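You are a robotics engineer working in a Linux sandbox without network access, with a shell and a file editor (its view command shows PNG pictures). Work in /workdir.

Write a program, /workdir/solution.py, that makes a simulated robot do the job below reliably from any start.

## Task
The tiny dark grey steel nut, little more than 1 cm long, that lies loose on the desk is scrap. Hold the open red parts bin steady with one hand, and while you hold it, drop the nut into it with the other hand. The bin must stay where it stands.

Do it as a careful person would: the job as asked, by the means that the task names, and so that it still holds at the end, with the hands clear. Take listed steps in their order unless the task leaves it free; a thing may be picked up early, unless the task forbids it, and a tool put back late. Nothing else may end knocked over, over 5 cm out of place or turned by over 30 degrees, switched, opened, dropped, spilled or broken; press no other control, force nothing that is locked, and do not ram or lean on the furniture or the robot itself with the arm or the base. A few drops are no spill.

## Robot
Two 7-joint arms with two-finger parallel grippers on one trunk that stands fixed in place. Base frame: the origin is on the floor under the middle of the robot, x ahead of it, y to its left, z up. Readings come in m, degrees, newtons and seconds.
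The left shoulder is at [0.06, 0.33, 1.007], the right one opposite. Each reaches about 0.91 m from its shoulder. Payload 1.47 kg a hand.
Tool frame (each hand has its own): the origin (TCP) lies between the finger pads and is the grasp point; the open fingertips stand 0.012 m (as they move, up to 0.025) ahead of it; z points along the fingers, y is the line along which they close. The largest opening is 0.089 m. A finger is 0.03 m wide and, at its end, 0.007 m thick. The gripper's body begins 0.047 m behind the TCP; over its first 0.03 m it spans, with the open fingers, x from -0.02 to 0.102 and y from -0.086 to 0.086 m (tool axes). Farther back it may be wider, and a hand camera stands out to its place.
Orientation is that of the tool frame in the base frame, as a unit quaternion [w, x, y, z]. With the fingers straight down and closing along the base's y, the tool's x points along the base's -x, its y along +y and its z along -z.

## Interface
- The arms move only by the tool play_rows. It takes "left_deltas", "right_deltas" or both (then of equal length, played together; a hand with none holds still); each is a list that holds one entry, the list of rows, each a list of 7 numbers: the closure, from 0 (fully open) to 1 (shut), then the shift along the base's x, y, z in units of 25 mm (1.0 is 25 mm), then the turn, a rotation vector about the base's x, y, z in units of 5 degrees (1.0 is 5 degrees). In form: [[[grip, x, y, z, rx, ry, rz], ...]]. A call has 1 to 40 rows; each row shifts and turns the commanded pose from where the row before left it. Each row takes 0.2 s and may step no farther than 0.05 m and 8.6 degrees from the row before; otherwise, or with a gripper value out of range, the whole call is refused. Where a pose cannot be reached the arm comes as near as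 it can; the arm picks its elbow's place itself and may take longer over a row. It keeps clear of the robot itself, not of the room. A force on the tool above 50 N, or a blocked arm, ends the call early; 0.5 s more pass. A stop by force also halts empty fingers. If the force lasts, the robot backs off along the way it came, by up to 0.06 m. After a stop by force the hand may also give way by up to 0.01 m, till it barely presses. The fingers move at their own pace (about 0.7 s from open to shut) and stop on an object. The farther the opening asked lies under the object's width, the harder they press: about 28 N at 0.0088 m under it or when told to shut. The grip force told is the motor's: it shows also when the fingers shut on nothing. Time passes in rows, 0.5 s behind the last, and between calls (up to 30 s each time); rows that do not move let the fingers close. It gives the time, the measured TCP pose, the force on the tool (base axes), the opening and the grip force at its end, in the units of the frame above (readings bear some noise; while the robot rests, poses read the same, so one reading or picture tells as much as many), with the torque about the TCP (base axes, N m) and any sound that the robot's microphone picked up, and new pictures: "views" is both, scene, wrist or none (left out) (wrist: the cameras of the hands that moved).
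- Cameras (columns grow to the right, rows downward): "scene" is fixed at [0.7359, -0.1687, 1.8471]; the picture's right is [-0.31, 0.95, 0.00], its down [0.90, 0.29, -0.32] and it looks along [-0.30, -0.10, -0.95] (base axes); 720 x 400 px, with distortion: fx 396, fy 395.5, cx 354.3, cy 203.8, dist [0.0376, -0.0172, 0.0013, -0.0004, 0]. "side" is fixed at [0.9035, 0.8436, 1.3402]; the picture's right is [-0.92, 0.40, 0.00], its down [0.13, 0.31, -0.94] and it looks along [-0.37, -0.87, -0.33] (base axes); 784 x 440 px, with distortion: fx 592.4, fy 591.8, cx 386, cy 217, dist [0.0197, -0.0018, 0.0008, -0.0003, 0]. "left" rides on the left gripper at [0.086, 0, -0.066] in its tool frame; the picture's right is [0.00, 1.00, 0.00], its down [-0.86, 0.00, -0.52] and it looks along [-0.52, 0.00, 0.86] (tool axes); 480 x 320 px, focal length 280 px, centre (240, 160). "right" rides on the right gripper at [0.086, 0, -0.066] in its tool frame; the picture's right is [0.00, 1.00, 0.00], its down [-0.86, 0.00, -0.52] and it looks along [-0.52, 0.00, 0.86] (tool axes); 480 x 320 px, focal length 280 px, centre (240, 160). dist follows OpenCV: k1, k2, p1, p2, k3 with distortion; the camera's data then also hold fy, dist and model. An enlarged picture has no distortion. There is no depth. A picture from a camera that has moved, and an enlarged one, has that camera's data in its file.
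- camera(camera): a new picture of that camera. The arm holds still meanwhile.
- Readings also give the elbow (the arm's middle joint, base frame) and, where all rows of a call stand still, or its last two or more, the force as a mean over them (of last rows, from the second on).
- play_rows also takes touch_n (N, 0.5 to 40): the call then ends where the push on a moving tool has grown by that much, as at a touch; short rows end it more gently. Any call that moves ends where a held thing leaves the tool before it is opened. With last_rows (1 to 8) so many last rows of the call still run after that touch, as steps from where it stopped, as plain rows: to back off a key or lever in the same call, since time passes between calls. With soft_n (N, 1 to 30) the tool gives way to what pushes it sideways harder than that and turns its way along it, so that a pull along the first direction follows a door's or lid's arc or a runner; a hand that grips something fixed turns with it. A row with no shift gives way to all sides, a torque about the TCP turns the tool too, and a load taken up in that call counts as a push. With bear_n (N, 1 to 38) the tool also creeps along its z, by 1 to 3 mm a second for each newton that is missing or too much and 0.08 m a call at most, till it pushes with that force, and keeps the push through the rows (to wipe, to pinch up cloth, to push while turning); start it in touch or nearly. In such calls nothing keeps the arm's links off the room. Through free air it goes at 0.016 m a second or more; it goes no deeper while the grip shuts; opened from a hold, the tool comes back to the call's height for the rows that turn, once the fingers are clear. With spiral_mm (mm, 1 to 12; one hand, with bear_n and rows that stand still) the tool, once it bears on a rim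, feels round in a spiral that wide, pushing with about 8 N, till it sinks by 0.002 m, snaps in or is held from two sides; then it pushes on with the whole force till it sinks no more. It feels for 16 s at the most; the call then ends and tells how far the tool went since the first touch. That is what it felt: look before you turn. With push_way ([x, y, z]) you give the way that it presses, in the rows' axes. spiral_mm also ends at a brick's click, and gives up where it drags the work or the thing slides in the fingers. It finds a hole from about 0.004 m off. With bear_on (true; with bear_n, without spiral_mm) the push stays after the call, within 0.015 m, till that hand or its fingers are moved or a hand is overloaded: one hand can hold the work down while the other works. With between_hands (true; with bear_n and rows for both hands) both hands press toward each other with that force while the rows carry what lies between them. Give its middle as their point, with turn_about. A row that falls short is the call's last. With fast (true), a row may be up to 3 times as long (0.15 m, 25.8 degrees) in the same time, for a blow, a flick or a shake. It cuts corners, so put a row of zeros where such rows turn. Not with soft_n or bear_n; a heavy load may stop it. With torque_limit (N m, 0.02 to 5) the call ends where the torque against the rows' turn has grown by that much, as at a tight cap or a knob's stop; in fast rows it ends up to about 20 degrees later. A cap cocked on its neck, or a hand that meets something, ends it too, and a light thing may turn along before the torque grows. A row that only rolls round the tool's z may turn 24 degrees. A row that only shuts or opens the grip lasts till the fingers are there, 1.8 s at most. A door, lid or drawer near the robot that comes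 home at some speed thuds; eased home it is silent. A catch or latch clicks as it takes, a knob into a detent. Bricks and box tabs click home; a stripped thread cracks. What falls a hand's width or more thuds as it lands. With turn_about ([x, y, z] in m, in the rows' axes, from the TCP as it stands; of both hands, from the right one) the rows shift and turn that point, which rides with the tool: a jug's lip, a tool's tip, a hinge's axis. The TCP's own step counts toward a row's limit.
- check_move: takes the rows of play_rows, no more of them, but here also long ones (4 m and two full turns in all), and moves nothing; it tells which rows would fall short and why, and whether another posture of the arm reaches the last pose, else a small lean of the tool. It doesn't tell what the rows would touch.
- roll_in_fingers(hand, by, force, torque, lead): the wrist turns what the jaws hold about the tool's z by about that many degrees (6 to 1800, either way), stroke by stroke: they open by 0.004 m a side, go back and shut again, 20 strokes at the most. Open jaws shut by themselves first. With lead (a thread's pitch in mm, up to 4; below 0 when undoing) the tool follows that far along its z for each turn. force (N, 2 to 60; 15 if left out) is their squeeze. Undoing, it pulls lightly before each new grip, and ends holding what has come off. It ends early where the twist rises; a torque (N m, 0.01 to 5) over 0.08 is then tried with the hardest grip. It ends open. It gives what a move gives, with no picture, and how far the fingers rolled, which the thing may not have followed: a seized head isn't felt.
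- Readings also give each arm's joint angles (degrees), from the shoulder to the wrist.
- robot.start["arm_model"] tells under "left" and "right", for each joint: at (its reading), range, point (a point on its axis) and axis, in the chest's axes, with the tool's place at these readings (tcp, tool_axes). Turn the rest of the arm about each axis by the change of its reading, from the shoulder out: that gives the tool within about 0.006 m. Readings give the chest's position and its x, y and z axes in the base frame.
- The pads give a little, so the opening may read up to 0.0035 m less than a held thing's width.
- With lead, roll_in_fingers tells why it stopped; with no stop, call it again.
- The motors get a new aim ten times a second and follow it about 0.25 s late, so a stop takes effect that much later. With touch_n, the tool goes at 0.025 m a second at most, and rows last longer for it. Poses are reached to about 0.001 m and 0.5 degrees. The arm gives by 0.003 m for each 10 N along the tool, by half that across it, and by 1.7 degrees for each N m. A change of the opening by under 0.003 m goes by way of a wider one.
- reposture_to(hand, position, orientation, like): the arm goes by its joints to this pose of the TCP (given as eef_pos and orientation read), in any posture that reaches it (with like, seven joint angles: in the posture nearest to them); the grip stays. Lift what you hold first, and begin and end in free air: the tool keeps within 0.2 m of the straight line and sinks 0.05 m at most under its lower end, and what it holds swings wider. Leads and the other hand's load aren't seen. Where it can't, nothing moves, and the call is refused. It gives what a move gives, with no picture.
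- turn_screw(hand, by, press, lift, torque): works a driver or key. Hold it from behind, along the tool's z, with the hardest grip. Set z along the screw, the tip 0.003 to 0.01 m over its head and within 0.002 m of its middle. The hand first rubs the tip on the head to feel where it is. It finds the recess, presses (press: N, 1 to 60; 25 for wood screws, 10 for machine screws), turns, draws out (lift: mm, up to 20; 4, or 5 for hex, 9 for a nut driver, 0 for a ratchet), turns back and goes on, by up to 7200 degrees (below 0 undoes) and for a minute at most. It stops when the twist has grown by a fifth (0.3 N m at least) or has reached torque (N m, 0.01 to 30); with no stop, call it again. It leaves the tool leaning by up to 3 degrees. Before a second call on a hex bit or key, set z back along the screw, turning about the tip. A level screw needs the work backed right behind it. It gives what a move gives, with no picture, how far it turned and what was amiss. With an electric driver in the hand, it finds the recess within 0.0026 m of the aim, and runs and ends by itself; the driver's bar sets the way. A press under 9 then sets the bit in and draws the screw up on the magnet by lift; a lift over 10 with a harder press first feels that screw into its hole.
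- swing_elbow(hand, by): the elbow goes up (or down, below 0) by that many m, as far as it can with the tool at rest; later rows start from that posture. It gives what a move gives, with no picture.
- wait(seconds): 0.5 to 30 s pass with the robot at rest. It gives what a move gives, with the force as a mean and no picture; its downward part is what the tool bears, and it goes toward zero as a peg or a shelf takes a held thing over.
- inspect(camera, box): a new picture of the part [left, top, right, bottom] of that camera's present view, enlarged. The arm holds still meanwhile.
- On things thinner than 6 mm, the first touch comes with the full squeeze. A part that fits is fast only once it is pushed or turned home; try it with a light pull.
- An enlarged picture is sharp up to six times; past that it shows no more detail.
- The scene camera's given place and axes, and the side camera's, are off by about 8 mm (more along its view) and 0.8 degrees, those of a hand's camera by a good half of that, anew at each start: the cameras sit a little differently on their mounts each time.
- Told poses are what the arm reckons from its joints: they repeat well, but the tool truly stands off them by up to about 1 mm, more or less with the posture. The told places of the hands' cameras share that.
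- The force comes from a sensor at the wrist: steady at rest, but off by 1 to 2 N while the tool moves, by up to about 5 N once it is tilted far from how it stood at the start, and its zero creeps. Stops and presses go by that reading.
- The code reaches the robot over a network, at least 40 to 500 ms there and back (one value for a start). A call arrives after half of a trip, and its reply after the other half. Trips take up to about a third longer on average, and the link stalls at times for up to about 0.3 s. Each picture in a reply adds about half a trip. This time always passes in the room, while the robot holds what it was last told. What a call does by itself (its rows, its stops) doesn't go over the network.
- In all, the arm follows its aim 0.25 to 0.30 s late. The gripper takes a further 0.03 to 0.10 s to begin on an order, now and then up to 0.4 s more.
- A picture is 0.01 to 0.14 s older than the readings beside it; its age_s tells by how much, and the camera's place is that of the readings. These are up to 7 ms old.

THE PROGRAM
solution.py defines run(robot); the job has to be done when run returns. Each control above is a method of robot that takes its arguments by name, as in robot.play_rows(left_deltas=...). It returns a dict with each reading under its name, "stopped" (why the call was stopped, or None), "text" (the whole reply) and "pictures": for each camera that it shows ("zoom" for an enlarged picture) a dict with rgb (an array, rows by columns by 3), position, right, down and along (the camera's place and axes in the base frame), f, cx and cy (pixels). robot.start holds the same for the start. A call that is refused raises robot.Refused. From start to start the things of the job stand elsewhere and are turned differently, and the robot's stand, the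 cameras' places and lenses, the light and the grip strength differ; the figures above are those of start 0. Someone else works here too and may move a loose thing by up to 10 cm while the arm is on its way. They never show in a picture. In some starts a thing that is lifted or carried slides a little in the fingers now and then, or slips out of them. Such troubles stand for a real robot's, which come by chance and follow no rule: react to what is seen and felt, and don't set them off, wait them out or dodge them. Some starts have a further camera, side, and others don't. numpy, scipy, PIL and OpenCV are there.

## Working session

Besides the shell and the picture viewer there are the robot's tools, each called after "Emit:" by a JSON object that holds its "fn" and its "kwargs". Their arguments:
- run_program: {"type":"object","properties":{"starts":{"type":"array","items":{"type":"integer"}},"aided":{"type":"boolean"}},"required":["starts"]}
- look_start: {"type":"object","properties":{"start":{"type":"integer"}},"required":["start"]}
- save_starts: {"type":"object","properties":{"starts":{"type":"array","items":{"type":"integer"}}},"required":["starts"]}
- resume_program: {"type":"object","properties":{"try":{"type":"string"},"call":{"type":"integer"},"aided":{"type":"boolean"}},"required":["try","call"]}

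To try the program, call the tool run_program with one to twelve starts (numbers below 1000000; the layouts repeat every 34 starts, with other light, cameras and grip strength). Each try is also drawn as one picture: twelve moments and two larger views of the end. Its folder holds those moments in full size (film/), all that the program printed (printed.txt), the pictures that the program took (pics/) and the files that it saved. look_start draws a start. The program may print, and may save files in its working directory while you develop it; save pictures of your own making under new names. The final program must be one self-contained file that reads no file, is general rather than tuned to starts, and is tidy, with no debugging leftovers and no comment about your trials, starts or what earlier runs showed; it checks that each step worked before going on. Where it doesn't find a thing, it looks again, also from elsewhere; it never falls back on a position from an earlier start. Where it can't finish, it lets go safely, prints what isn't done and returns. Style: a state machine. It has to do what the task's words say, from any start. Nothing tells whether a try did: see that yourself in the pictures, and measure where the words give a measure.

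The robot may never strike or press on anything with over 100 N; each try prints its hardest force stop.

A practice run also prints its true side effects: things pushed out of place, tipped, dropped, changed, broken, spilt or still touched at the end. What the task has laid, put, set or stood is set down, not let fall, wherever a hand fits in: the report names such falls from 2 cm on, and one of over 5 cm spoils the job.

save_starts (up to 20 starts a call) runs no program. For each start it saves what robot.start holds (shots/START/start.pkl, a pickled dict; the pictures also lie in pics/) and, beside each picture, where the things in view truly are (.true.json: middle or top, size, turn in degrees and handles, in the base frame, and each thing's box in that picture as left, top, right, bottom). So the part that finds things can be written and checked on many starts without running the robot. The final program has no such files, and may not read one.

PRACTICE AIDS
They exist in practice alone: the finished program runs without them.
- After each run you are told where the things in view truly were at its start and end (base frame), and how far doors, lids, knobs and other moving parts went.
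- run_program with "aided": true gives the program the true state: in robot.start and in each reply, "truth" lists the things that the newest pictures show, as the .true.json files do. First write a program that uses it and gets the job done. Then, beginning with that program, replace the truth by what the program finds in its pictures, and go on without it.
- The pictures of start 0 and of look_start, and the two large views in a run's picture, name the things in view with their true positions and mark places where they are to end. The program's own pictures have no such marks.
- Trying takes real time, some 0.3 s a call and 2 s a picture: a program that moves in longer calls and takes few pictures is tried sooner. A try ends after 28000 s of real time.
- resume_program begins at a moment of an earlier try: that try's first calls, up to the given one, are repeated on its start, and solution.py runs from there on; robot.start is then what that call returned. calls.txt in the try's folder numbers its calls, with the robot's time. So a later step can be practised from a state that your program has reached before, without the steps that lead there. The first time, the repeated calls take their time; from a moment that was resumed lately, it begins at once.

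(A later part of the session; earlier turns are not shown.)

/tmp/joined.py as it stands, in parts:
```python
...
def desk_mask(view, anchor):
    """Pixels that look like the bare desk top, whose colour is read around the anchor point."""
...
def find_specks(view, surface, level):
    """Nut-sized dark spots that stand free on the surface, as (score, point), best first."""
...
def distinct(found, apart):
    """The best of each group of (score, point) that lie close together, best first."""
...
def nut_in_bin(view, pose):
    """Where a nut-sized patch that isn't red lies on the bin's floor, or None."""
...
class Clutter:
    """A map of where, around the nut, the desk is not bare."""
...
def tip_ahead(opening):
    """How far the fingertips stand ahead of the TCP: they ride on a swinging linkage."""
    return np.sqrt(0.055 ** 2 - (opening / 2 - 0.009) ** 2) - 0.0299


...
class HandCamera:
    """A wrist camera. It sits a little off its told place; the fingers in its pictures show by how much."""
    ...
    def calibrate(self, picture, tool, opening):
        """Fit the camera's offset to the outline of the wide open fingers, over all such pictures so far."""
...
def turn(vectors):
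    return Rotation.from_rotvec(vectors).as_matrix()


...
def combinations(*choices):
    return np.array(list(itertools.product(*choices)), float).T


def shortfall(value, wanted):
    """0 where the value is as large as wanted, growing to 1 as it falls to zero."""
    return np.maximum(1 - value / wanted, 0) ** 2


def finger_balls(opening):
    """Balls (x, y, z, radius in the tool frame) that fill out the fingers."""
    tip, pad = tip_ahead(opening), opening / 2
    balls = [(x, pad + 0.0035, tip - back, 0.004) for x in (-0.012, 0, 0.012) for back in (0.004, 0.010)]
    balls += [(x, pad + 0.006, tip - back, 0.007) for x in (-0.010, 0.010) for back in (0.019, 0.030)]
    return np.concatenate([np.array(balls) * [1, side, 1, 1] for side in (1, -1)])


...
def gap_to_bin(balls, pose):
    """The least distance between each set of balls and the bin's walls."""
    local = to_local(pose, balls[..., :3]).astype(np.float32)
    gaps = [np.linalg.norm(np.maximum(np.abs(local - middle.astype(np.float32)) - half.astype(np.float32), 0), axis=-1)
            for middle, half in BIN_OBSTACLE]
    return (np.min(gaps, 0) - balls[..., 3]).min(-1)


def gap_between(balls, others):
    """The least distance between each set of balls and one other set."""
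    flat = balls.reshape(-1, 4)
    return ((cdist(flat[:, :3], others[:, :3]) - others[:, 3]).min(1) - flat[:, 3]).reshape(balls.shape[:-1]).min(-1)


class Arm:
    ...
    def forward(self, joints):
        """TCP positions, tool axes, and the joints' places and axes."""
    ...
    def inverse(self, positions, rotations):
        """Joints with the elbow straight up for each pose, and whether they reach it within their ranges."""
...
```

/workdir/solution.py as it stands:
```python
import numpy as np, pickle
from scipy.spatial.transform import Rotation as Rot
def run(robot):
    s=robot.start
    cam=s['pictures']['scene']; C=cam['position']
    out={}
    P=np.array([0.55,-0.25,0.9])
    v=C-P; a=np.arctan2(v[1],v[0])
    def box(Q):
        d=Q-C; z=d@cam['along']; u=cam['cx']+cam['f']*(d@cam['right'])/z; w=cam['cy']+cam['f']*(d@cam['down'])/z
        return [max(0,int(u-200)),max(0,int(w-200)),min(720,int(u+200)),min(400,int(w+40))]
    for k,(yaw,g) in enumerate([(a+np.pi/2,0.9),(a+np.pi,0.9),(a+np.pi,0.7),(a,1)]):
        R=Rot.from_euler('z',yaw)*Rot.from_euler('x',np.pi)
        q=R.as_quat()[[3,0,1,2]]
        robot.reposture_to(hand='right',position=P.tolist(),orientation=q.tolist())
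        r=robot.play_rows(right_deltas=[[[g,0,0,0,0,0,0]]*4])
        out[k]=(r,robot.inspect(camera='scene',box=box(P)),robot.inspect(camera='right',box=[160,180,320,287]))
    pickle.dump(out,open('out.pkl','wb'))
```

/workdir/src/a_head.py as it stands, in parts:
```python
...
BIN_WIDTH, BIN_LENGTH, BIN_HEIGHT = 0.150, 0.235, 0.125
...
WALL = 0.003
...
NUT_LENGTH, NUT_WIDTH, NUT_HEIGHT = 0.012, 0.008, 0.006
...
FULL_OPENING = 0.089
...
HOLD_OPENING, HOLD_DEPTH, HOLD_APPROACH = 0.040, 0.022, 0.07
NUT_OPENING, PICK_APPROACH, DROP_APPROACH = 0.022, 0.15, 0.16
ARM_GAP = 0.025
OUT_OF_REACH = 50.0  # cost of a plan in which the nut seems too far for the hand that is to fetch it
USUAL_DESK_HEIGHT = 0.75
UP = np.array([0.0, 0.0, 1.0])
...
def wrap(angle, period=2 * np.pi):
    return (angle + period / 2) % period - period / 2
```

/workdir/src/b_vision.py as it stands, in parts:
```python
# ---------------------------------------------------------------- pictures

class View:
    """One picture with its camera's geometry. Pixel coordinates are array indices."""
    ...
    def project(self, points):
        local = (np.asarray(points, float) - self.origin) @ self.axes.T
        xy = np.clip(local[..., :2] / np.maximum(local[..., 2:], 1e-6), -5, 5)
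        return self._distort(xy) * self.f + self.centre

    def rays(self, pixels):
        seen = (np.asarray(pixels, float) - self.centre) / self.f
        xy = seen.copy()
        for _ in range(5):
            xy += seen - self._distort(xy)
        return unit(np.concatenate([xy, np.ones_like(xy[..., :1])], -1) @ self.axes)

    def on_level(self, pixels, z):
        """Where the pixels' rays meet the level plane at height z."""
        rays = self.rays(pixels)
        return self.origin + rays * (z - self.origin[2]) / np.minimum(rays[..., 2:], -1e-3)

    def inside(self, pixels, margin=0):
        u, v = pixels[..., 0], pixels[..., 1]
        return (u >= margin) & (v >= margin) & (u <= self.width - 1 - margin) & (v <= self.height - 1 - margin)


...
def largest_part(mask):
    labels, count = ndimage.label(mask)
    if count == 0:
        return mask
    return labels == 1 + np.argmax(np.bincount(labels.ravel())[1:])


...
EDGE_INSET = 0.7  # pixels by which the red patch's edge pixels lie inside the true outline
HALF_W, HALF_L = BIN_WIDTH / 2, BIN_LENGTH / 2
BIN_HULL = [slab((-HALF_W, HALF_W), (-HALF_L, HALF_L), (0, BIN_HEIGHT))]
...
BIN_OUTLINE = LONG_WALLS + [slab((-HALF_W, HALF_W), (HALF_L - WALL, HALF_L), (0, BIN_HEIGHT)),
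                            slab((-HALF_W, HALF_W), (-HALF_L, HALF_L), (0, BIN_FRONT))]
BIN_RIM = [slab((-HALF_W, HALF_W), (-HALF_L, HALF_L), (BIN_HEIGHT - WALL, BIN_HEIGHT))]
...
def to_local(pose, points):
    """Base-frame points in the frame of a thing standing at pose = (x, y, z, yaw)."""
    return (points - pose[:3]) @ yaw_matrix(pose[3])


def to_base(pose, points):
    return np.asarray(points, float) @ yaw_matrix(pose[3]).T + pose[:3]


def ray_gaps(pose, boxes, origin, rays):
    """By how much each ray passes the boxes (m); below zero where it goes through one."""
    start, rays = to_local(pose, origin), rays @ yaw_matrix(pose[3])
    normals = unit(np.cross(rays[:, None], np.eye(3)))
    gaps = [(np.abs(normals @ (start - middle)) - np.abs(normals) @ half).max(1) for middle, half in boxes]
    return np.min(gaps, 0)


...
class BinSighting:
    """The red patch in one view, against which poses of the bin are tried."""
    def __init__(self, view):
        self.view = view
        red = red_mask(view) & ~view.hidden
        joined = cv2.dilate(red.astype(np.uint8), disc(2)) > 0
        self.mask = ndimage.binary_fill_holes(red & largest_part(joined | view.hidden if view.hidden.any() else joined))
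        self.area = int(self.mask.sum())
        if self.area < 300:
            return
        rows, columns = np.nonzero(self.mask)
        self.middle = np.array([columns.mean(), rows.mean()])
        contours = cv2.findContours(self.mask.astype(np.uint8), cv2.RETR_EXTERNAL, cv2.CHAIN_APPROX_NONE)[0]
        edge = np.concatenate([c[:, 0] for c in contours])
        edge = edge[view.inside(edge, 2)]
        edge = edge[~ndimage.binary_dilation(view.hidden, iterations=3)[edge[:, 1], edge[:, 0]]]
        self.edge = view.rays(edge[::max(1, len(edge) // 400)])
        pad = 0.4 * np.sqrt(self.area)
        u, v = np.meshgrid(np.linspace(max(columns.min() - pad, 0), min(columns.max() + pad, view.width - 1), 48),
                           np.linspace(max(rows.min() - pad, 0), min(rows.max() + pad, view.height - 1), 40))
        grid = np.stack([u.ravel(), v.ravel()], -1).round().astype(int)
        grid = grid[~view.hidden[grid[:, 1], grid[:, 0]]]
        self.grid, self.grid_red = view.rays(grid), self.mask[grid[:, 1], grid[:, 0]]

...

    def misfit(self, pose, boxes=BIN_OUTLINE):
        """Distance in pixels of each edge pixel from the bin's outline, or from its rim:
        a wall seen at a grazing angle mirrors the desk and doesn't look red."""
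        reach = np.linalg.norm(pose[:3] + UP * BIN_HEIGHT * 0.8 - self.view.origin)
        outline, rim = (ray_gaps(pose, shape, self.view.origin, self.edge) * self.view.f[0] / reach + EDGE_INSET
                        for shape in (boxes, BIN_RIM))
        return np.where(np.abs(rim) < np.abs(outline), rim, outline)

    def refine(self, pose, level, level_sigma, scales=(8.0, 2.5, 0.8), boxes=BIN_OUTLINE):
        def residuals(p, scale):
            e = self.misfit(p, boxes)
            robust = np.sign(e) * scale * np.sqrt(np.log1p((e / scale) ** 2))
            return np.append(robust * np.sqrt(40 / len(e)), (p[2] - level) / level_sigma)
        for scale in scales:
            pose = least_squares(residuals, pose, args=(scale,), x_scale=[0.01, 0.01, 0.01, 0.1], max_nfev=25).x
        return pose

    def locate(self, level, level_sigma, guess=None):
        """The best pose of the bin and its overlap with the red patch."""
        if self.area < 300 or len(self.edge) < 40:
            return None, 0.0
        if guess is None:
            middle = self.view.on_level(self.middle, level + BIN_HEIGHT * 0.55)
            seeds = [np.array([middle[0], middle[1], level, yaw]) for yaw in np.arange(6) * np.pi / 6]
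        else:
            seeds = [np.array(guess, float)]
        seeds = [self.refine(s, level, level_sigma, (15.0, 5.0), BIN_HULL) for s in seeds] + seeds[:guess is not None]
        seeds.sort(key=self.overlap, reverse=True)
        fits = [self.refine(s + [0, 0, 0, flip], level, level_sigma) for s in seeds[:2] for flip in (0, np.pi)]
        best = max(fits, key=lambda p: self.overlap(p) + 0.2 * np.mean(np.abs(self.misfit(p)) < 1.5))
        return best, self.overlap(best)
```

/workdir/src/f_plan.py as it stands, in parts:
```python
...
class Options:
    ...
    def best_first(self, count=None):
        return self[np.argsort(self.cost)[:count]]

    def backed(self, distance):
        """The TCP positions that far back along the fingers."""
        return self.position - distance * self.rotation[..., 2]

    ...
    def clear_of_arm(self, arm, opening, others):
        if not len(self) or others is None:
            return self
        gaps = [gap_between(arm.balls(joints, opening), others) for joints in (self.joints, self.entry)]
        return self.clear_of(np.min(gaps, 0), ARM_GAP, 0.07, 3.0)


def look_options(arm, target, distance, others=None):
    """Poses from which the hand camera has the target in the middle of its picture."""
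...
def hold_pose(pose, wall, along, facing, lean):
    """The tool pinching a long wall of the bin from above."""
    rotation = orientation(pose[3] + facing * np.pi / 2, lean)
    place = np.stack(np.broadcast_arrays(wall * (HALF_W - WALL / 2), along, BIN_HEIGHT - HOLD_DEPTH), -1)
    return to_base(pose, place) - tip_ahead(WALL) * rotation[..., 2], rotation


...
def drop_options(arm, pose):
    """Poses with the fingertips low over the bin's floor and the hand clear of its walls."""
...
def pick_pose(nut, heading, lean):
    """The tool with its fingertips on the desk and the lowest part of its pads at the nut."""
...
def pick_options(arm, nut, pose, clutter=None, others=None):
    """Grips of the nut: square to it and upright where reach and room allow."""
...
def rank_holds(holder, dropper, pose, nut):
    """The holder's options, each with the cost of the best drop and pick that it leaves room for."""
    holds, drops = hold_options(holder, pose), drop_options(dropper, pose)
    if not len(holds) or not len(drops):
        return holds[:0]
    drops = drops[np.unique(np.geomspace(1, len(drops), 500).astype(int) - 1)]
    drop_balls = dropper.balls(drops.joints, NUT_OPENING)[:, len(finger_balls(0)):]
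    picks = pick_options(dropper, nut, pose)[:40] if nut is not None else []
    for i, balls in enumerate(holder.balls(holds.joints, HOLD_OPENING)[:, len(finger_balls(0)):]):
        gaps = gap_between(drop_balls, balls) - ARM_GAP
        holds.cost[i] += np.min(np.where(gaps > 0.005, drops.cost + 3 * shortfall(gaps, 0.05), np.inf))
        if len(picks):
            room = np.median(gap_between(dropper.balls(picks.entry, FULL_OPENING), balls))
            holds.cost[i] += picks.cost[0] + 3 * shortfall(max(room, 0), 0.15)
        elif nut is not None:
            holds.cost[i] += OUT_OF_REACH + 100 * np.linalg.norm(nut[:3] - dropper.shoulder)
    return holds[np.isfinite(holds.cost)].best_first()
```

```bash
cd /workdir
python3 - <<'E'
s=open('src/b_vision.py').read()
a=s.index('    def misfit(')
s=s[:a]+'''    def misfit(self, pose, boxes=BIN_OUTLINE):
        """How far each edge pixel lies off the bin's outline, or off its rim (a wall seen at a
        grazing angle mirrors the desk and doesn't look red), in units of the view's precision."""
        pixel = np.linalg.norm(pose[:3] + UP * BIN_HEIGHT * 0.8 - self.view.origin) / self.view.f[0]
        outline, rim = (ray_gaps(pose, shape, self.view.origin, self.edge) + EDGE_INSET * pixel
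                        for shape in (boxes, BIN_RIM))
        return np.where(np.abs(rim) < np.abs(outline), rim, outline) / max(pixel, 0.0008)

    def agrees(self, pose):
        return self.usable and self.overlap(pose) > 0.75 and np.mean(np.abs(self.misfit(pose)) < 5) > 0.6

    def locate(self, level, level_sigma):
        """The best pose of the bin in this view alone, and its overlap with the red patch."""
        if not self.usable:
            return None, 0.0
        middle = self.view.on_level(self.middle, level + BIN_HEIGHT * 0.55)
        seeds = [fit_bin([self], np.array([middle[0], middle[1], level, yaw]), level_sigma, (15.0, 5.0), BIN_HULL)
                 for yaw in np.arange(6) * np.pi / 6]
        seeds.sort(key=self.overlap, reverse=True)
        fits = [fit_bin([self], np.array([x, y, level, yaw + flip]), level_sigma)
                for x, y, _, yaw in seeds[:2] for flip in (0, np.pi)]
        best = max(fits, key=self.quality)
        return best, self.overlap(best)

    def quality(self, pose):
        return self.overlap(pose) + 0.2 * np.mean(np.abs(self.misfit(pose)) < 1.5)


def fit_bin(sightings, guess, level_sigma, scales=(8.0, 2.5, 0.8), boxes=BIN_OUTLINE):
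    """The pose near the guess that suits all sightings, its height held to the guess's within level_sigma."""
    def residuals(pose, scale):
        parts = [[(pose[2] - guess[2]) / level_sigma]]
        for sighting in sightings:
            off = sighting.misfit(pose, boxes)
            parts.append(np.sign(off) * scale * np.sqrt(np.log1p((off / scale) ** 2) * 25 / len(off)))
        return np.concatenate(parts)

    pose = guess
    for scale in scales:
        pose = least_squares(residuals, pose, args=(scale,), x_scale=[0.01, 0.01, 0.01, 0.1], max_nfev=25).x
    return pose
'''
s=s.replace('''        self.area = int(self.mask.sum())
        if self.area < 300:
            return
''','''        self.area = int(self.mask.sum())
        self.usable = self.area >= 300
        if not self.usable:
            return
''').replace('''        self.edge = view.rays(edge[::max(1, len(edge) // 400)])
''','''        self.edge = view.rays(edge[::max(1, len(edge) // 400)])
        self.usable = len(edge) >= 40
''').replace("largest_part(joined | view.hidden if view.hidden.any() else joined)","largest_part(joined | view.hidden)")
open('src/b_vision.py','w').write(s)
s=open('src/f_plan.py').read()
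a=s.index('    picks = pick_options(dropper')
s=s[:a]+'''    picks = pick_options(dropper, nut, pose)[:60] if nut is not None else []
    for i, balls in enumerate(holder.balls(holds.joints, HOLD_OPENING)[:, len(finger_balls(0)):]):
        gaps = gap_between(drop_balls, balls) - ARM_GAP
        holds.cost[i] += np.min(np.where(gaps > 0.005, drops.cost + 3 * shortfall(gaps, 0.05), np.inf))
        if len(picks):
            gaps = gap_between(dropper.balls(picks.entry, FULL_OPENING), balls) - ARM_GAP
            holds.cost[i] += np.min(picks.cost + 3 * shortfall(gaps, 0.12) + OUT_OF_REACH * (gaps < 0))
        elif nut is not None:
            holds.cost[i] += OUT_OF_REACH + 100 * np.linalg.norm(nut[:3] - dropper.shoulder)
    return holds[np.isfinite(holds.cost)].best_first()
'''
open('src/f_plan.py','w').write(s)
E
cat > src/g_hand.py <<'E'


# ---------------------------------------------------------------- moving a hand

ROW_TIME, ROW_SHIFT, ROW_TURN, MOST_ROWS = 0.2, 0.025, np.radians(5), 40


class Halted(Exception):
    """A move did not get where it was to go."""


class Hand:
    """One arm with its gripper and camera."""

    def __init__(self, robot, side, readings):
        self.robot, self.side, self.readings = robot, side, readings
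        self.arm = Arm(robot.start, side)
        self.camera = HandCamera()
        self.asked = FULL_OPENING
        self.camera.calibrate(robot.start["pictures"][side], self.pose, self.opening)

    def read(self, name):
        return np.array(self.readings[f"{self.side}_{name}"], float)

    @property
    def pose(self):
        return self.read("eef_pos"), Rotation.from_quat(np.roll(self.read("orientation"), -1)).as_matrix()

    @property
    def joints(self):
        return np.radians(self.read("joint angles"))

    @property
    def opening(self):
        return float(self.read("opening"))

    @property
    def fingertips(self):
        position, rotation = self.pose
        return position + tip_ahead(self.opening) * rotation[:, 2]

    def balls(self):
        return self.arm.balls(self.joints[None], self.opening)[0]

    def call(self, control, **arguments):
        reply = getattr(self.robot, control)(**arguments)
        self.readings.update({name: value for name, value in reply.items() if name.startswith(("left_", "right_"))})
        return reply

    def deltas(self, steps):
        closure = float(np.clip(1 - self.asked / FULL_OPENING, 0, 1))
        return {f"{self.side}_deltas": [[[closure, *map(float, step)] for step in steps]]}

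    def play(self, steps, **options):
        """Play the steps and let the arm settle. Returns why it was stopped, if it was."""
        steps = list(steps) + [np.zeros(6)] * 2
        for first in range(0, len(steps), MOST_ROWS):
            stopped = self.call("play_rows", **self.deltas(steps[first:first + MOST_ROWS]), **options)["stopped"]
            if stopped:
                return stopped
        return None

    def set_opening(self, opening):
        self.asked = opening
        self.play([np.zeros(6)])

    @staticmethod
    def steps_along(path, speed, eased=True):
        """Rows for a path, which gives tool poses for shares from 0 to 1."""
        def steps(shares):
            positions, rotations = path(shares)
            turns = Rotation.from_matrix(rotations[1:] @ rotations[:-1].transpose(0, 2, 1)).as_rotvec()
            return np.diff(positions, axis=0), turns

        shifts, turns = (np.linalg.norm(part, axis=-1).max() * 20 for part in steps(np.linspace(0, 1, 21)))
        count = max(shifts / (speed * ROW_TIME), turns / np.radians(7)) * (1.5 if eased else 1)
        shares = np.linspace(0, 1, max(1, int(np.ceil(count))) + 1)
        shifts, turns = steps(shares ** 2 * (3 - 2 * shares) if eased else shares)
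        return np.hstack([shifts / ROW_SHIFT, turns / ROW_TURN])

    def line_to(self, position, rotation):
        start, axes = self.pose
        twist = Rotation.from_matrix(rotation @ axes.T).as_rotvec()
        return lambda shares: (start + shares[:, None] * (position - start), turn(shares[:, None] * twist) @ axes)

    def arc_to(self, joints):
        """The path that the tool takes when all joints turn evenly."""
        first = self.joints
        offset = self.pose[0] - self.arm.forward(first[None])[0][0]

        def path(shares):
            positions, rotations = self.arm.forward(first + shares[:, None] * (joints - first))[:2]
            return positions + (1 - shares[:, None]) * offset, rotations
        return path

    def can_follow(self, path):
        steps = self.steps_along(path, 0.2, eased=False)[:MOST_ROWS]
        return "fall short" not in self.robot.check_move(**self.deltas(steps))["text"]

    def follow(self, path, speed, **options):
        goal = path(np.ones(1))[0][0]
        stopped = self.play(self.steps_along(path, speed, eased=not options), **options)
        missed = np.linalg.norm(self.pose[0] - goal)
        if missed > 0.006 or stopped and missed > 0.002:
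            raise Halted(stopped or f"the {self.side} hand fell short by {missed:.3f} m")

    def move(self, position, rotation=None, speed=0.12, **options):
        self.follow(self.line_to(position, self.pose[1] if rotation is None else rotation), speed, **options)

    def back_off(self, distance, speed=0.12):
        position, rotation = self.pose
        self.move(position - distance * rotation[:, 2], speed=speed)

    def feel_down(self, depth):
        """Go down slowly until something is felt. Returns whether something was."""
        position, rotation = self.pose
        steps = self.steps_along(self.line_to(position - depth * UP, rotation), 0.006, eased=False)
        return self.play(steps, touch_n=3.0) is not None

    def reposture(self, joints):
        positions, rotations = self.arm.forward(joints[None])[:2]
        quaternion = np.roll(Rotation.from_matrix(rotations[0]).as_quat(), 1)
        try:
            self.call("reposture_to", hand=self.side, position=positions[0].tolist(),
                      orientation=quaternion.tolist(), like=np.degrees(joints).tolist())
        except self.robot.Refused:
            self.follow(self.arc_to(joints), 0.2)
        self.play([])
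        if np.linalg.norm(self.pose[0] - positions[0]) > 0.01:
            raise Halted(f"the {self.side} arm did not reach its posture")

    def look(self):
        picture = self.robot.camera(camera=self.side)["pictures"][self.side]
        if self.opening > FULL_OPENING - 0.002:
            self.camera.calibrate(picture, self.pose, self.opening)
        return self.camera.view(picture, self.pose, self.opening)

    def look_closely(self, view, point, size):
        """An enlarged picture of a patch that size around the point."""
        box = box_around(view, point, size)
        picture = self.robot.inspect(camera=self.side, box=box)["pictures"]["zoom"]
        return self.camera.view(picture, self.pose, self.opening)


def box_around(view, point, size):
    half = np.array([view.width / view.height, 1]) * max(
        view.height / 12, min(size / 2 * view.f[0] / np.linalg.norm(point - view.origin), view.height / 2 - 1))
    middle = np.clip(view.project(point), half, [view.width, view.height] - half)
    return [int(round(value)) for value in (*(middle - half), *(middle + half))]
E
cat > src/h_job.py <<'E'


# ---------------------------------------------------------------- the job

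class Job:
    """The state machine. Each state is a method that returns the next state, or None at the end."""
    MOST_VISITS = {"survey": 5, "choose_hands": 6, "sight_nut": 40, "search_nut": 40, "recover": 6}
    USUAL_VISITS = 8

    def __init__(self, robot):
        self.robot = robot
        readings = dict(robot.start)
        self.hands = [Hand(robot, side, readings) for side in ("left", "right")]
        self.holder, self.picker = self.hands
        self.fixed_cameras = [name for name in ("scene", "side") if name in robot.start["pictures"]]
        self.level = USUAL_DESK_HEIGHT
        self.bin = self.nut = self.clutter = self.grip = None
        self.sightings = []
        self.places = None
        self.holding = self.carrying = self.dropped = False
        self.was_over_bin = False
        self.visits = {}

    def run(self):
        state = self.survey
        while state is not None:
            name = state.__name__
            self.visits[name] = self.visits.get(name, 0) + 1
            if self.visits[name] > self.MOST_VISITS.get(name, self.USUAL_VISITS):
                print(f"Giving up: too many tries at {name}.")
                break
            try:
                state = state()
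            except (Halted, self.robot.Refused) as trouble:
                print(f"{name}: {trouble}")
                state = self.recover
        self.finish()

    # ---- getting about

    def other(self, hand):
        return self.hands[hand is self.hands[0]]

    def way_is_clear(self, hand, joints, floor):
        """Whether an even turn of the joints keeps off the other arm, the bin and the height given."""
        balls = hand.arm.balls(np.linspace(hand.joints, joints, 25), hand.opening)
        gaps = [(gap_between(balls, self.other(hand).balls()), ARM_GAP - 0.005),
                ((balls[..., 2] - balls[..., 3]).min(1) - floor, 0.0)]
        if self.bin is not None:
            gaps.append((gap_to_bin(balls, self.bin), 0.006))
        return all(gap.min() >= min(least, gap[0] - 0.001) for gap, least in gaps)

    def park(self, hand):
        """Take an empty hand up and back to its own side, out of the cameras' and the other hand's way."""
        self.rise(hand)
        position = hand.arm.shoulder * [1, 1.15, 0] + [0.30, 0, self.level + 0.38]
        joints = hand.arm.inverse(position[None], orientation(np.zeros(1)))[0][0]
        if np.abs(joints - hand.joints).max() > 0.05:
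            hand.reposture(joints)

    def rise(self, hand):
        """Draw a hand back along its fingers until they are above the bin's rim."""
        lacking = self.level + BIN_HEIGHT + 0.04 - hand.fingertips[2]
        if lacking > 0.005:
            position, rotation = hand.pose
            back = min(lacking / -rotation[2, 2], PICK_APPROACH)
            hand.move(position - back * rotation[:, 2] + (lacking + back * rotation[2, 2]) * UP)

    def look_at(self, hand, target, distance):
        """Bring an empty hand's camera over the target. Returns its view, or None if it can't get there."""
        self.rise(hand)
        if hand.asked < FULL_OPENING:
            hand.set_opening(FULL_OPENING)
        floor = self.level + BIN_HEIGHT + 0.02
        for by_way_of_park in (False, True):
            for extra in (0.0, 0.06):
                options = look_options(hand.arm, target, distance + extra, self.other(hand).balls())
                for option in options[:25]:
                    if self.way_is_clear(hand, option.joints, floor):
                        hand.reposture(option.joints)
                        return hand.look()
            if not by_way_of_park:
                self.park(hand)
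        return None

    def go_to_entry(self, hand, options, speed):
        """Go to where the best of the options that has a clear way begins. Returns that option."""
        for option in options[:40]:
            if self.way_is_clear(hand, option.entry, self.level + 0.06):
                path = hand.arc_to(option.entry)
                if hand.can_follow(path):
                    hand.follow(path, speed)
                    return option
        return None

    def let_go_of_bin(self):
        if self.holding:
            self.holder.set_opening(HOLD_OPENING)
            self.holding = False
            self.holder.back_off(HOLD_APPROACH + 0.02, speed=0.08)

    # ---- looking

    def fixed_views(self):
        return [View(self.robot.camera(camera=name)["pictures"][name]) for name in self.fixed_cameras]

    def specks_in(self, views):
        """Spots in the fixed cameras' views that may be the nut and lie within an arm's reach."""
        found = []
        for view, weight in zip(views, (1.0, 0.7)):
            for score, point in find_specks(view, desk_mask(view, self.bin[:3]), self.level):
                if score > 0.1 and any(np.linalg.norm(point - hand.arm.shoulder) < 0.98 for hand in self.hands):
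                    found.append((score * weight, point))
        return [point for _, point in distinct(found, 0.05)]

    def desk_places(self, spacing):
        """A grid over the reachable area at the desk's height, nearest to the last known place first."""
        x, y = combinations(np.arange(0.45, 0.95, spacing), np.arange(-0.5, 0.6, spacing))
        places = np.column_stack([x, y, np.full(len(x), self.level)])
        centre = next((known[:3] for known in (self.nut, self.bin) if known is not None), places.mean(0))
        return places[np.argsort(np.linalg.norm(places - centre, axis=-1))]

    def nearer_hand(self, point):
        return min(self.hands, key=lambda hand: np.linalg.norm(point - hand.arm.shoulder))

    def bin_still_there(self):
        """Look from the holding hand; if the bin is where it was, sharpen its pose with this view too."""
        sighting = BinSighting(self.holder.look())
        if not sighting.agrees(self.bin):
            return False
        self.sightings.append(sighting)
        fits = [fit_bin(self.sightings, self.bin + [0, 0, 0, flip], 0.01, (2.5, 0.8)) for flip in (0, np.pi)]
        turned = np.diff([sum(s.quality(fit) for s in self.sightings) for fit in fits])[0] > 0
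        self.bin = fits[int(turned)]
        if turned:
            self.grip = self.grip * [-1, -1, -1, 1]
        self.level = self.bin[2]
        return True

    def nut_still_there(self):
        """Look from the picking hand; if the nut is about where it was, update its pose."""
        view = self.picker.look()
        if self.nut is None or not view.inside(view.project(self.nut[:3]), 15):
            return False
        pose, contrast = fit_nut(view, self.nut[:3])
        if contrast < NUT_CONTRAST:
            return False
        pose[3] = self.nut[3] + wrap(pose[3] - self.nut[3], np.pi)
        self.nut = pose
        return True

    def nut_is_held(self):
        return NUT_HEIGHT - 0.0025 < self.picker.opening < np.hypot(NUT_LENGTH, NUT_WIDTH) + 0.002

    def places_to_search(self):
        """Where to look for the nut: at what the fixed cameras show, then all over the desk, then once more."""
        for _ in range(2):
            self.park(self.picker)
            yield from self.specks_in(self.fixed_views())[:3]
            self.let_go_of_bin()
            for hand in self.hands:
                self.park(hand)
            yield from self.specks_in(self.fixed_views())[:3]
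            yield from self.desk_places(0.25)

    # ---- states

    def survey(self):
        """Find the bin and the nut roughly, with the fixed cameras."""
        if self.visits["survey"] == 1:
            views = [View(self.robot.start["pictures"][name]) for name in self.fixed_cameras]
        else:
            for hand in self.hands:
                if not (self.carrying and hand is self.picker):
                    self.park(hand)
            views = self.fixed_views()
        fits = [BinSighting(view).locate(self.level, 0.008) for view in views]
        good = [pose for pose, overlap in fits if overlap > 0.8]
        if not good:
            return self.survey if self.visits["survey"] == 1 else self.search_bin
        self.bin = good[0]
        self.level = self.bin[2]
        if self.nut is None:
            self.nut = next((np.append(point, 0.0) for point in self.specks_in(views)), None)
        return self.sight_bin if self.carrying else self.choose_hands

    def search_bin(self):
        """The fixed cameras don't show the bin: sweep the desk with the hand cameras."""
        self.bin = None
        for place in self.desk_places(0.3):
            hand = self.nearer_hand(place)
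            if self.carrying and hand is self.picker:
                continue
            view = self.look_at(hand, place, 0.42)
            pose, overlap = BinSighting(view).locate(self.level, 0.02) if view else (None, 0.0)
            self.park(hand)
            if overlap > 0.8:
                self.bin = pose
                return self.sight_bin if self.carrying else self.choose_hands
        print("The bin was not found.")
        return None

    def choose_hands(self):
        """Give the bin to one hand and the nut to the other, whichever way round suits their reach."""
        costs = [min(rank_holds(hand.arm, self.other(hand).arm, self.bin, self.nut).cost, default=np.inf)
                 for hand in self.hands]
        self.holder = self.hands[int(np.argmin(costs))] if min(costs) < np.inf else self.nearer_hand(self.bin[:3])
        self.picker = self.other(self.holder)
        self.park(self.picker)
        return self.sight_bin

    def sight_bin(self):
        """Measure the bin's pose, and with it the desk's height, from above."""
        view = self.look_at(self.holder, self.bin[:3] + UP * BIN_HEIGHT, 0.28)
        if view is None:
            return self.survey
        sighting = BinSighting(view)
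        pose, overlap = sighting.locate(self.level, 0.03)
        if overlap < 0.8:
            return self.survey
        shift = np.linalg.norm(pose[:2] - self.bin[:2])
        self.bin, self.sightings = pose, [sighting]
        if shift > 0.05:
            return self.sight_bin if self.carrying else self.choose_hands
        self.level = pose[2]
        return self.hold_bin

    def hold_bin(self):
        """Come down astride a long wall, centre on it and pinch it."""
        hand = self.holder
        options = rank_holds(hand.arm, self.picker.arm, self.bin, None if self.carrying else self.nut)
        hand.set_opening(HOLD_OPENING)
        option = self.go_to_entry(hand, options, 0.18)
        if option is None:
            return self.survey
        self.grip = option.grip
        for back, guard in ((HOLD_DEPTH + 0.016, {}), (0.0, {"touch_n": 4.0}), (0.0, {})):
            if not self.bin_still_there():
                return self.sight_bin
            position, rotation = hold_pose(self.bin, *self.grip)
            hand.move(position - back * rotation[:, 2], rotation, speed=0.06, **guard)
        self.holding = True
        hand.set_opening(0.0)
        if not self.bin_is_held():
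            self.let_go_of_bin()
            return self.sight_bin
        return self.carry_nut if self.carrying else self.sight_nut

    def bin_is_held(self):
        """The fingers are shut hard, and the picture shows the wall between them."""
        hand = self.holder
        if not self.holding or hand.opening > WALL + 0.004 or hand.read("finger_force") < 5:
            return False
        wall_off = abs(to_local(self.bin, hand.fingertips)[0]) - (HALF_W - WALL / 2)
        return abs(wall_off) < 0.004 and BinSighting(hand.look()).agrees(self.bin)

    def sight_nut(self):
        """Look at the nut from above: make sure that it is the nut, and map what lies around it."""
        if self.nut is None:
            return self.search_nut
        aim = np.append(self.nut[:2], self.level)
        hand = self.picker if self.holding else self.nearer_hand(aim)
        if not self.holding:
            self.park(self.other(hand))
        view = self.look_at(hand, aim, 0.30)
        if view is None:
            return self.search_nut
        surface = desk_mask(view, aim)
        for score, point in find_specks(view, surface, self.level)[:3]:
            if score < 0.2:
                break
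            pose, contrast = fit_nut(hand.look_closely(view, point, 0.06), point)
            if contrast > NUT_CONTRAST:
                self.nut, self.places = pose, None
                if not self.holding:
                    return self.choose_hands
                if np.linalg.norm(point - aim) > 0.07:
                    return self.sight_nut
                self.clutter = Clutter(view, surface, pose[:3])
                return self.pick_nut
        return self.search_nut

    def search_nut(self):
        """The nut isn't where it was expected: take the next place to look."""
        if self.was_over_bin:
            return self.check_bin
        self.places = self.places or self.places_to_search()
        place = next(self.places, None)
        if place is None:
            print("The nut was not found.")
            return None
        self.nut = np.append(place, 0.0)
        return self.sight_nut

    def pick_nut(self):
        """Come down around the nut, looking at each stage, until the fingertips touch the desk; then grip."""
        hand = self.picker
        options = pick_options(hand.arm, self.nut, self.bin, self.clutter, self.holder.balls())
        hand.set_opening(NUT_OPENING)
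        option = self.go_to_entry(hand, options, 0.18)
        if option is None:
            self.let_go_of_bin()
            self.park(self.holder)
            return self.choose_hands

        def goal():
            return pick_pose(self.nut, option.heading, option.lean)

        if not self.nut_still_there():
            return self.sight_nut
        position, rotation = goal()
        hand.move(position - 0.03 * rotation[:, 2] + 0.01 * UP, rotation)
        if not self.nut_still_there():
            return self.sight_nut
        hand.move(goal()[0] + 0.009 * UP, rotation, speed=0.025, touch_n=4.0)
        if not self.nut_still_there():
            return self.sight_nut
        hand.move(goal()[0] + 0.007 * UP, rotation)
        if not hand.feel_down(0.018):
            return self.sight_nut
        self.nut[2] += hand.pose[0][2] - goal()[0][2]
        if not self.nut_still_there() or np.linalg.norm(goal()[0] - hand.pose[0]) > 0.003:
            self.nut[2] = self.level
            return self.sight_nut
        hand.set_opening(0.0)
        if self.nut_is_held():
            self.carrying = True
            hand.move(hand.pose[0] + 0.01 * UP, speed=0.03)
            hand.back_off(PICK_APPROACH - 0.01, speed=0.10)
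            return self.carry_nut
        hand.set_opening(NUT_OPENING)
        return self.sight_nut

    def carry_nut(self):
        """Take the nut over the held bin and lower it toward the floor."""
        hand = self.picker
        if not self.nut_is_held():
            return self.nut_lost
        if not self.bin_is_held():
            self.let_go_of_bin()
            return self.sight_bin
        options = drop_options(hand.arm, self.bin).clear_of_arm(hand.arm, NUT_OPENING, self.holder.balls()).best_first()
        option = self.go_to_entry(hand, options, 0.15)
        if option is None:
            self.let_go_of_bin()
            return self.sight_bin
        if not self.nut_is_held():
            return self.nut_lost
        hand.move(option.backed(DROP_APPROACH - 0.01), option.rotation)
        hand.move(option.position, option.rotation, speed=0.025, touch_n=6.0)
        return self.drop_nut

    def nut_lost(self):
        """The nut has left the fingers: look for it below where that was noticed."""
        print("The nut slipped out of the fingers.")
        self.carrying = False
        self.nut = np.array([*self.picker.fingertips[:2], self.level, 0.0])
        local = np.abs(to_local(self.bin, self.nut[:3]))
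        self.was_over_bin = local[0] < HALF_W + 0.05 and local[1] < HALF_L + 0.05
        return self.check_bin if self.was_over_bin else self.sight_nut

    def drop_nut(self):
        hand = self.picker
        if not self.bin_is_held():
            self.rise(hand)
            return self.carry_nut
        hand.set_opening(NUT_OPENING)
        self.carrying, self.was_over_bin = False, True
        self.nut = np.array([*hand.fingertips[:2], self.level, 0.0])
        return self.check_bin

    def check_bin(self):
        """See the nut lying in the bin, if need be from several places."""
        hand = self.picker
        self.rise(hand)
        self.dropped = nut_in_bin(hand.look(), self.bin) is not None
        for along in (0.0, -0.06, 0.06):
            if not self.dropped:
                view = self.look_at(hand, to_base(self.bin, [0, along, 0]), 0.33)
                self.dropped = view is not None and nut_in_bin(view, self.bin) is not None
        self.was_over_bin = False
        return None if self.dropped else self.sight_nut

    def recover(self):
        """After a move that went wrong: get clear, then go on from what is still true."""
        if self.carrying and not self.nut_is_held():
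            return self.nut_lost
        self.rise(self.picker)
        if not self.holding:
            self.rise(self.holder)
            return self.survey
        return self.carry_nut if self.carrying else self.search_nut if self.was_over_bin else self.sight_nut

    def put_nut_back(self):
        """Set a nut that is still in the fingers down where it was taken from."""
        hand = self.picker
        if self.carrying and self.nut_is_held():
            self.rise(hand)
            option = self.go_to_entry(hand, pick_options(hand.arm, self.nut, self.bin, self.clutter), 0.15)
            if option is not None:
                hand.move(option.position + 0.015 * UP, option.rotation)
                hand.feel_down(0.025)
                hand.set_opening(NUT_OPENING)
                self.carrying = False

    def finish(self):
        """Let go of everything, take the hands clear and tell how it went."""
        for step in (self.put_nut_back, lambda: self.park(self.picker), self.let_go_of_bin, lambda: self.park(self.holder)):
            try:
                step()
            except (Halted, self.robot.Refused) as trouble:
                print(f"While getting clear: {trouble}")
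        print("Done: the nut is in the bin." if self.dropped else "Not done: the nut was not seen in the bin.")


def run(robot):
    Job(robot).run()
E
sed -i 's/^ARM_GAP = 0.025/ARM_GAP = 0.025\nNUT_CONTRAST = 0.3  # least contrast along the outline of what counts as the nut/' src/a_head.py
cat > shim.py <<'E'


# ---- development shim
import pickle as _p, time as _t, traceback as _tb
_LOG=[]
class _Spy:
    def __init__(s,r): s._r=r; s.start=r.start; s.Refused=r.Refused; s.clock=0
    def __getattr__(s,n):
        f=getattr(s._r,n)
        def g(**k):
            try: r=f(**k)
            except s.Refused as e:
                _LOG.append(('refused',n,k,str(e))); raise
            s.clock=r.get('clock',s.clock)
            _LOG.append(('call',n,k,r)); return r
        return g
_lines=[]
def _note(*a):
    t=' '.join(str(np.round(x,4).tolist()) if isinstance(x,(np.ndarray,float)) else str(x) for x in a); _lines.append(t); _LOG.append(('note',t))
def _wrap(name):
    f=getattr(Job,name)
    def g(self,*a,**k):
        if name in _STATES: _note(f'>> {name} t={self.robot.clock} call={sum(x[0]=="call" for x in _LOG)}')
        r=f(self,*a,**k)
        if name not in _STATES: _note('  ',name,r, self.bin if 'bin' in name else self.nut)
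        _LOG.append(('state',name,dict(bin=None if self.bin is None else self.bin.copy(),nut=None if self.nut is None else self.nut.copy(),holder=self.holder.side,cams={h.side:(h.camera.shift,h.camera.roll) for h in self.hands})))
        return r
    g.__name__=name; setattr(Job,name,g)
_STATES=[n for n in 'survey search_bin choose_hands sight_bin hold_bin sight_nut search_nut pick_nut carry_nut nut_lost drop_nut check_bin recover finish'.split() if hasattr(Job,n)]
for _n in _STATES+['bin_still_there','nut_still_there','bin_is_held']: _wrap(_n)
_fit_nut=fit_nut
def fit_nut(*a,**k):
    r=_fit_nut(*a,**k); _note('     fit_nut',r[0],r[1]); return r
_print=print
def print(*a): _note('PRINT',*a); _print(*a)
def run(robot):
    try:
        job=Job(_Spy(robot))
        if '_tweak' in globals(): _tweak(job)
        job.run()
    except Exception:
        _note(_tb.format_exc()); _print(_tb.format_exc()[-600:])
    _p.dump((robot.start,_LOG),open('log.pkl','wb')); open('trace.txt','w').write('\n'.join(_lines)+'\n')
E
cat > build.sh <<'E'
#!/bin/bash
cd /workdir; cat src/*.py > solution.py
[ -n "$1" ] && cat shim.py >> solution.py
[ -n "$2" ] && cat $2 >> solution.py
python3 -c "import solution"; wc -l solution.py
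E
chmod +x build.sh; ./build.sh dbg
```

```text
1388 solution.py
```

Emit:
{"fn": "run_program", "kwargs": {"starts": [1], "aided": true}}

```text
start 1: the program ran to its end; ended at 261 s after 157 calls; force stops 0; side effects: none; picture: runs/005_start1/film.png
truly, at the start (base frame, m): slot nut middle [0.657, -0.4, 0.753], turned 168.0 degrees; reject bin middle [0.649, 0.034, 0.812], turned -164.0 degrees
truly, at the end (base frame, m): slot nut middle [0.613, -0.002, 0.757], turned -164.0 degrees; reject bin middle [0.647, 0.035, 0.812], turned -164.0 degrees; conveyor clamp knob middle [0.374, -0.581, 0.794], turned to 0.0 degrees (shut 0.0, open 180.0); panel clamp knob middle [0.426, -0.581, 0.794], turned to -0.0 degrees (shut 0.0, open 180.0); green start button middle [0.332, -0.554, 0.746], slid to -0.0 (shut 0.0, open 0.002); red stop button middle [0.299, -0.554, 0.746], slid to -0.0 (shut 0.0, open 0.002); emergency stop switch middle [0.461, -0.49, 0.725], slid to 0.0 (shut 0.0, open 0.006); mode key switch middle [0.299, -0.527, 0.727], turned to 0.0 degrees (shut 0.0, open 90.0); grey reset button middle [0.332, -0.544, 0.72], slid to -0.0 (shut 0.0, open 0.002)
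truly, parts that move: conveyor clamp knob turns from 0 (shut) to 180 (open) degrees: 0 at the start, 0 to 0 on the way, 0 at the end; panel clamp knob turns from 0 (shut) to 180 (open) degrees: -0 at the start, -0 to -0 on the way, -0 at the end; green start button slides from 0 (shut) to 2 (open) mm: -0 at the start, -0 to -0 on the way, -0 at the end; red stop button slides from 0 (shut) to 2 (open) mm: -0 at the start, -0 to -0 on the way, -0 at the end; emergency stop switch slides from 0 (shut) to 6 (open) mm: 0 at the start, 0 to 0 on the way, 0 at the end; mode key switch turns from 0 (shut) to 90 (open) degrees: 0 at the start, 0 to 0 on the way, 0 at the end; grey reset button slides from 0 (shut) to 2 (open) mm: -0 at the start, -0 to -0 on the way, -0 at the end; laptop's lid turns from 0 (shut) to 130 (open) degrees: -0 at the start, -0 to -0 on the way, -0 at the end
carry_nut: stopped in row 24 (right hand): the held thing left the tool; the commanded pose is now the measured one
The nut slipped out of the fingers.
carry_nut: stopped in row 2 (right hand): the held thing left the tool; the commanded pose is now the measured one
The nut slipped out of the fingers.
Done: the nut is in the bin.
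```

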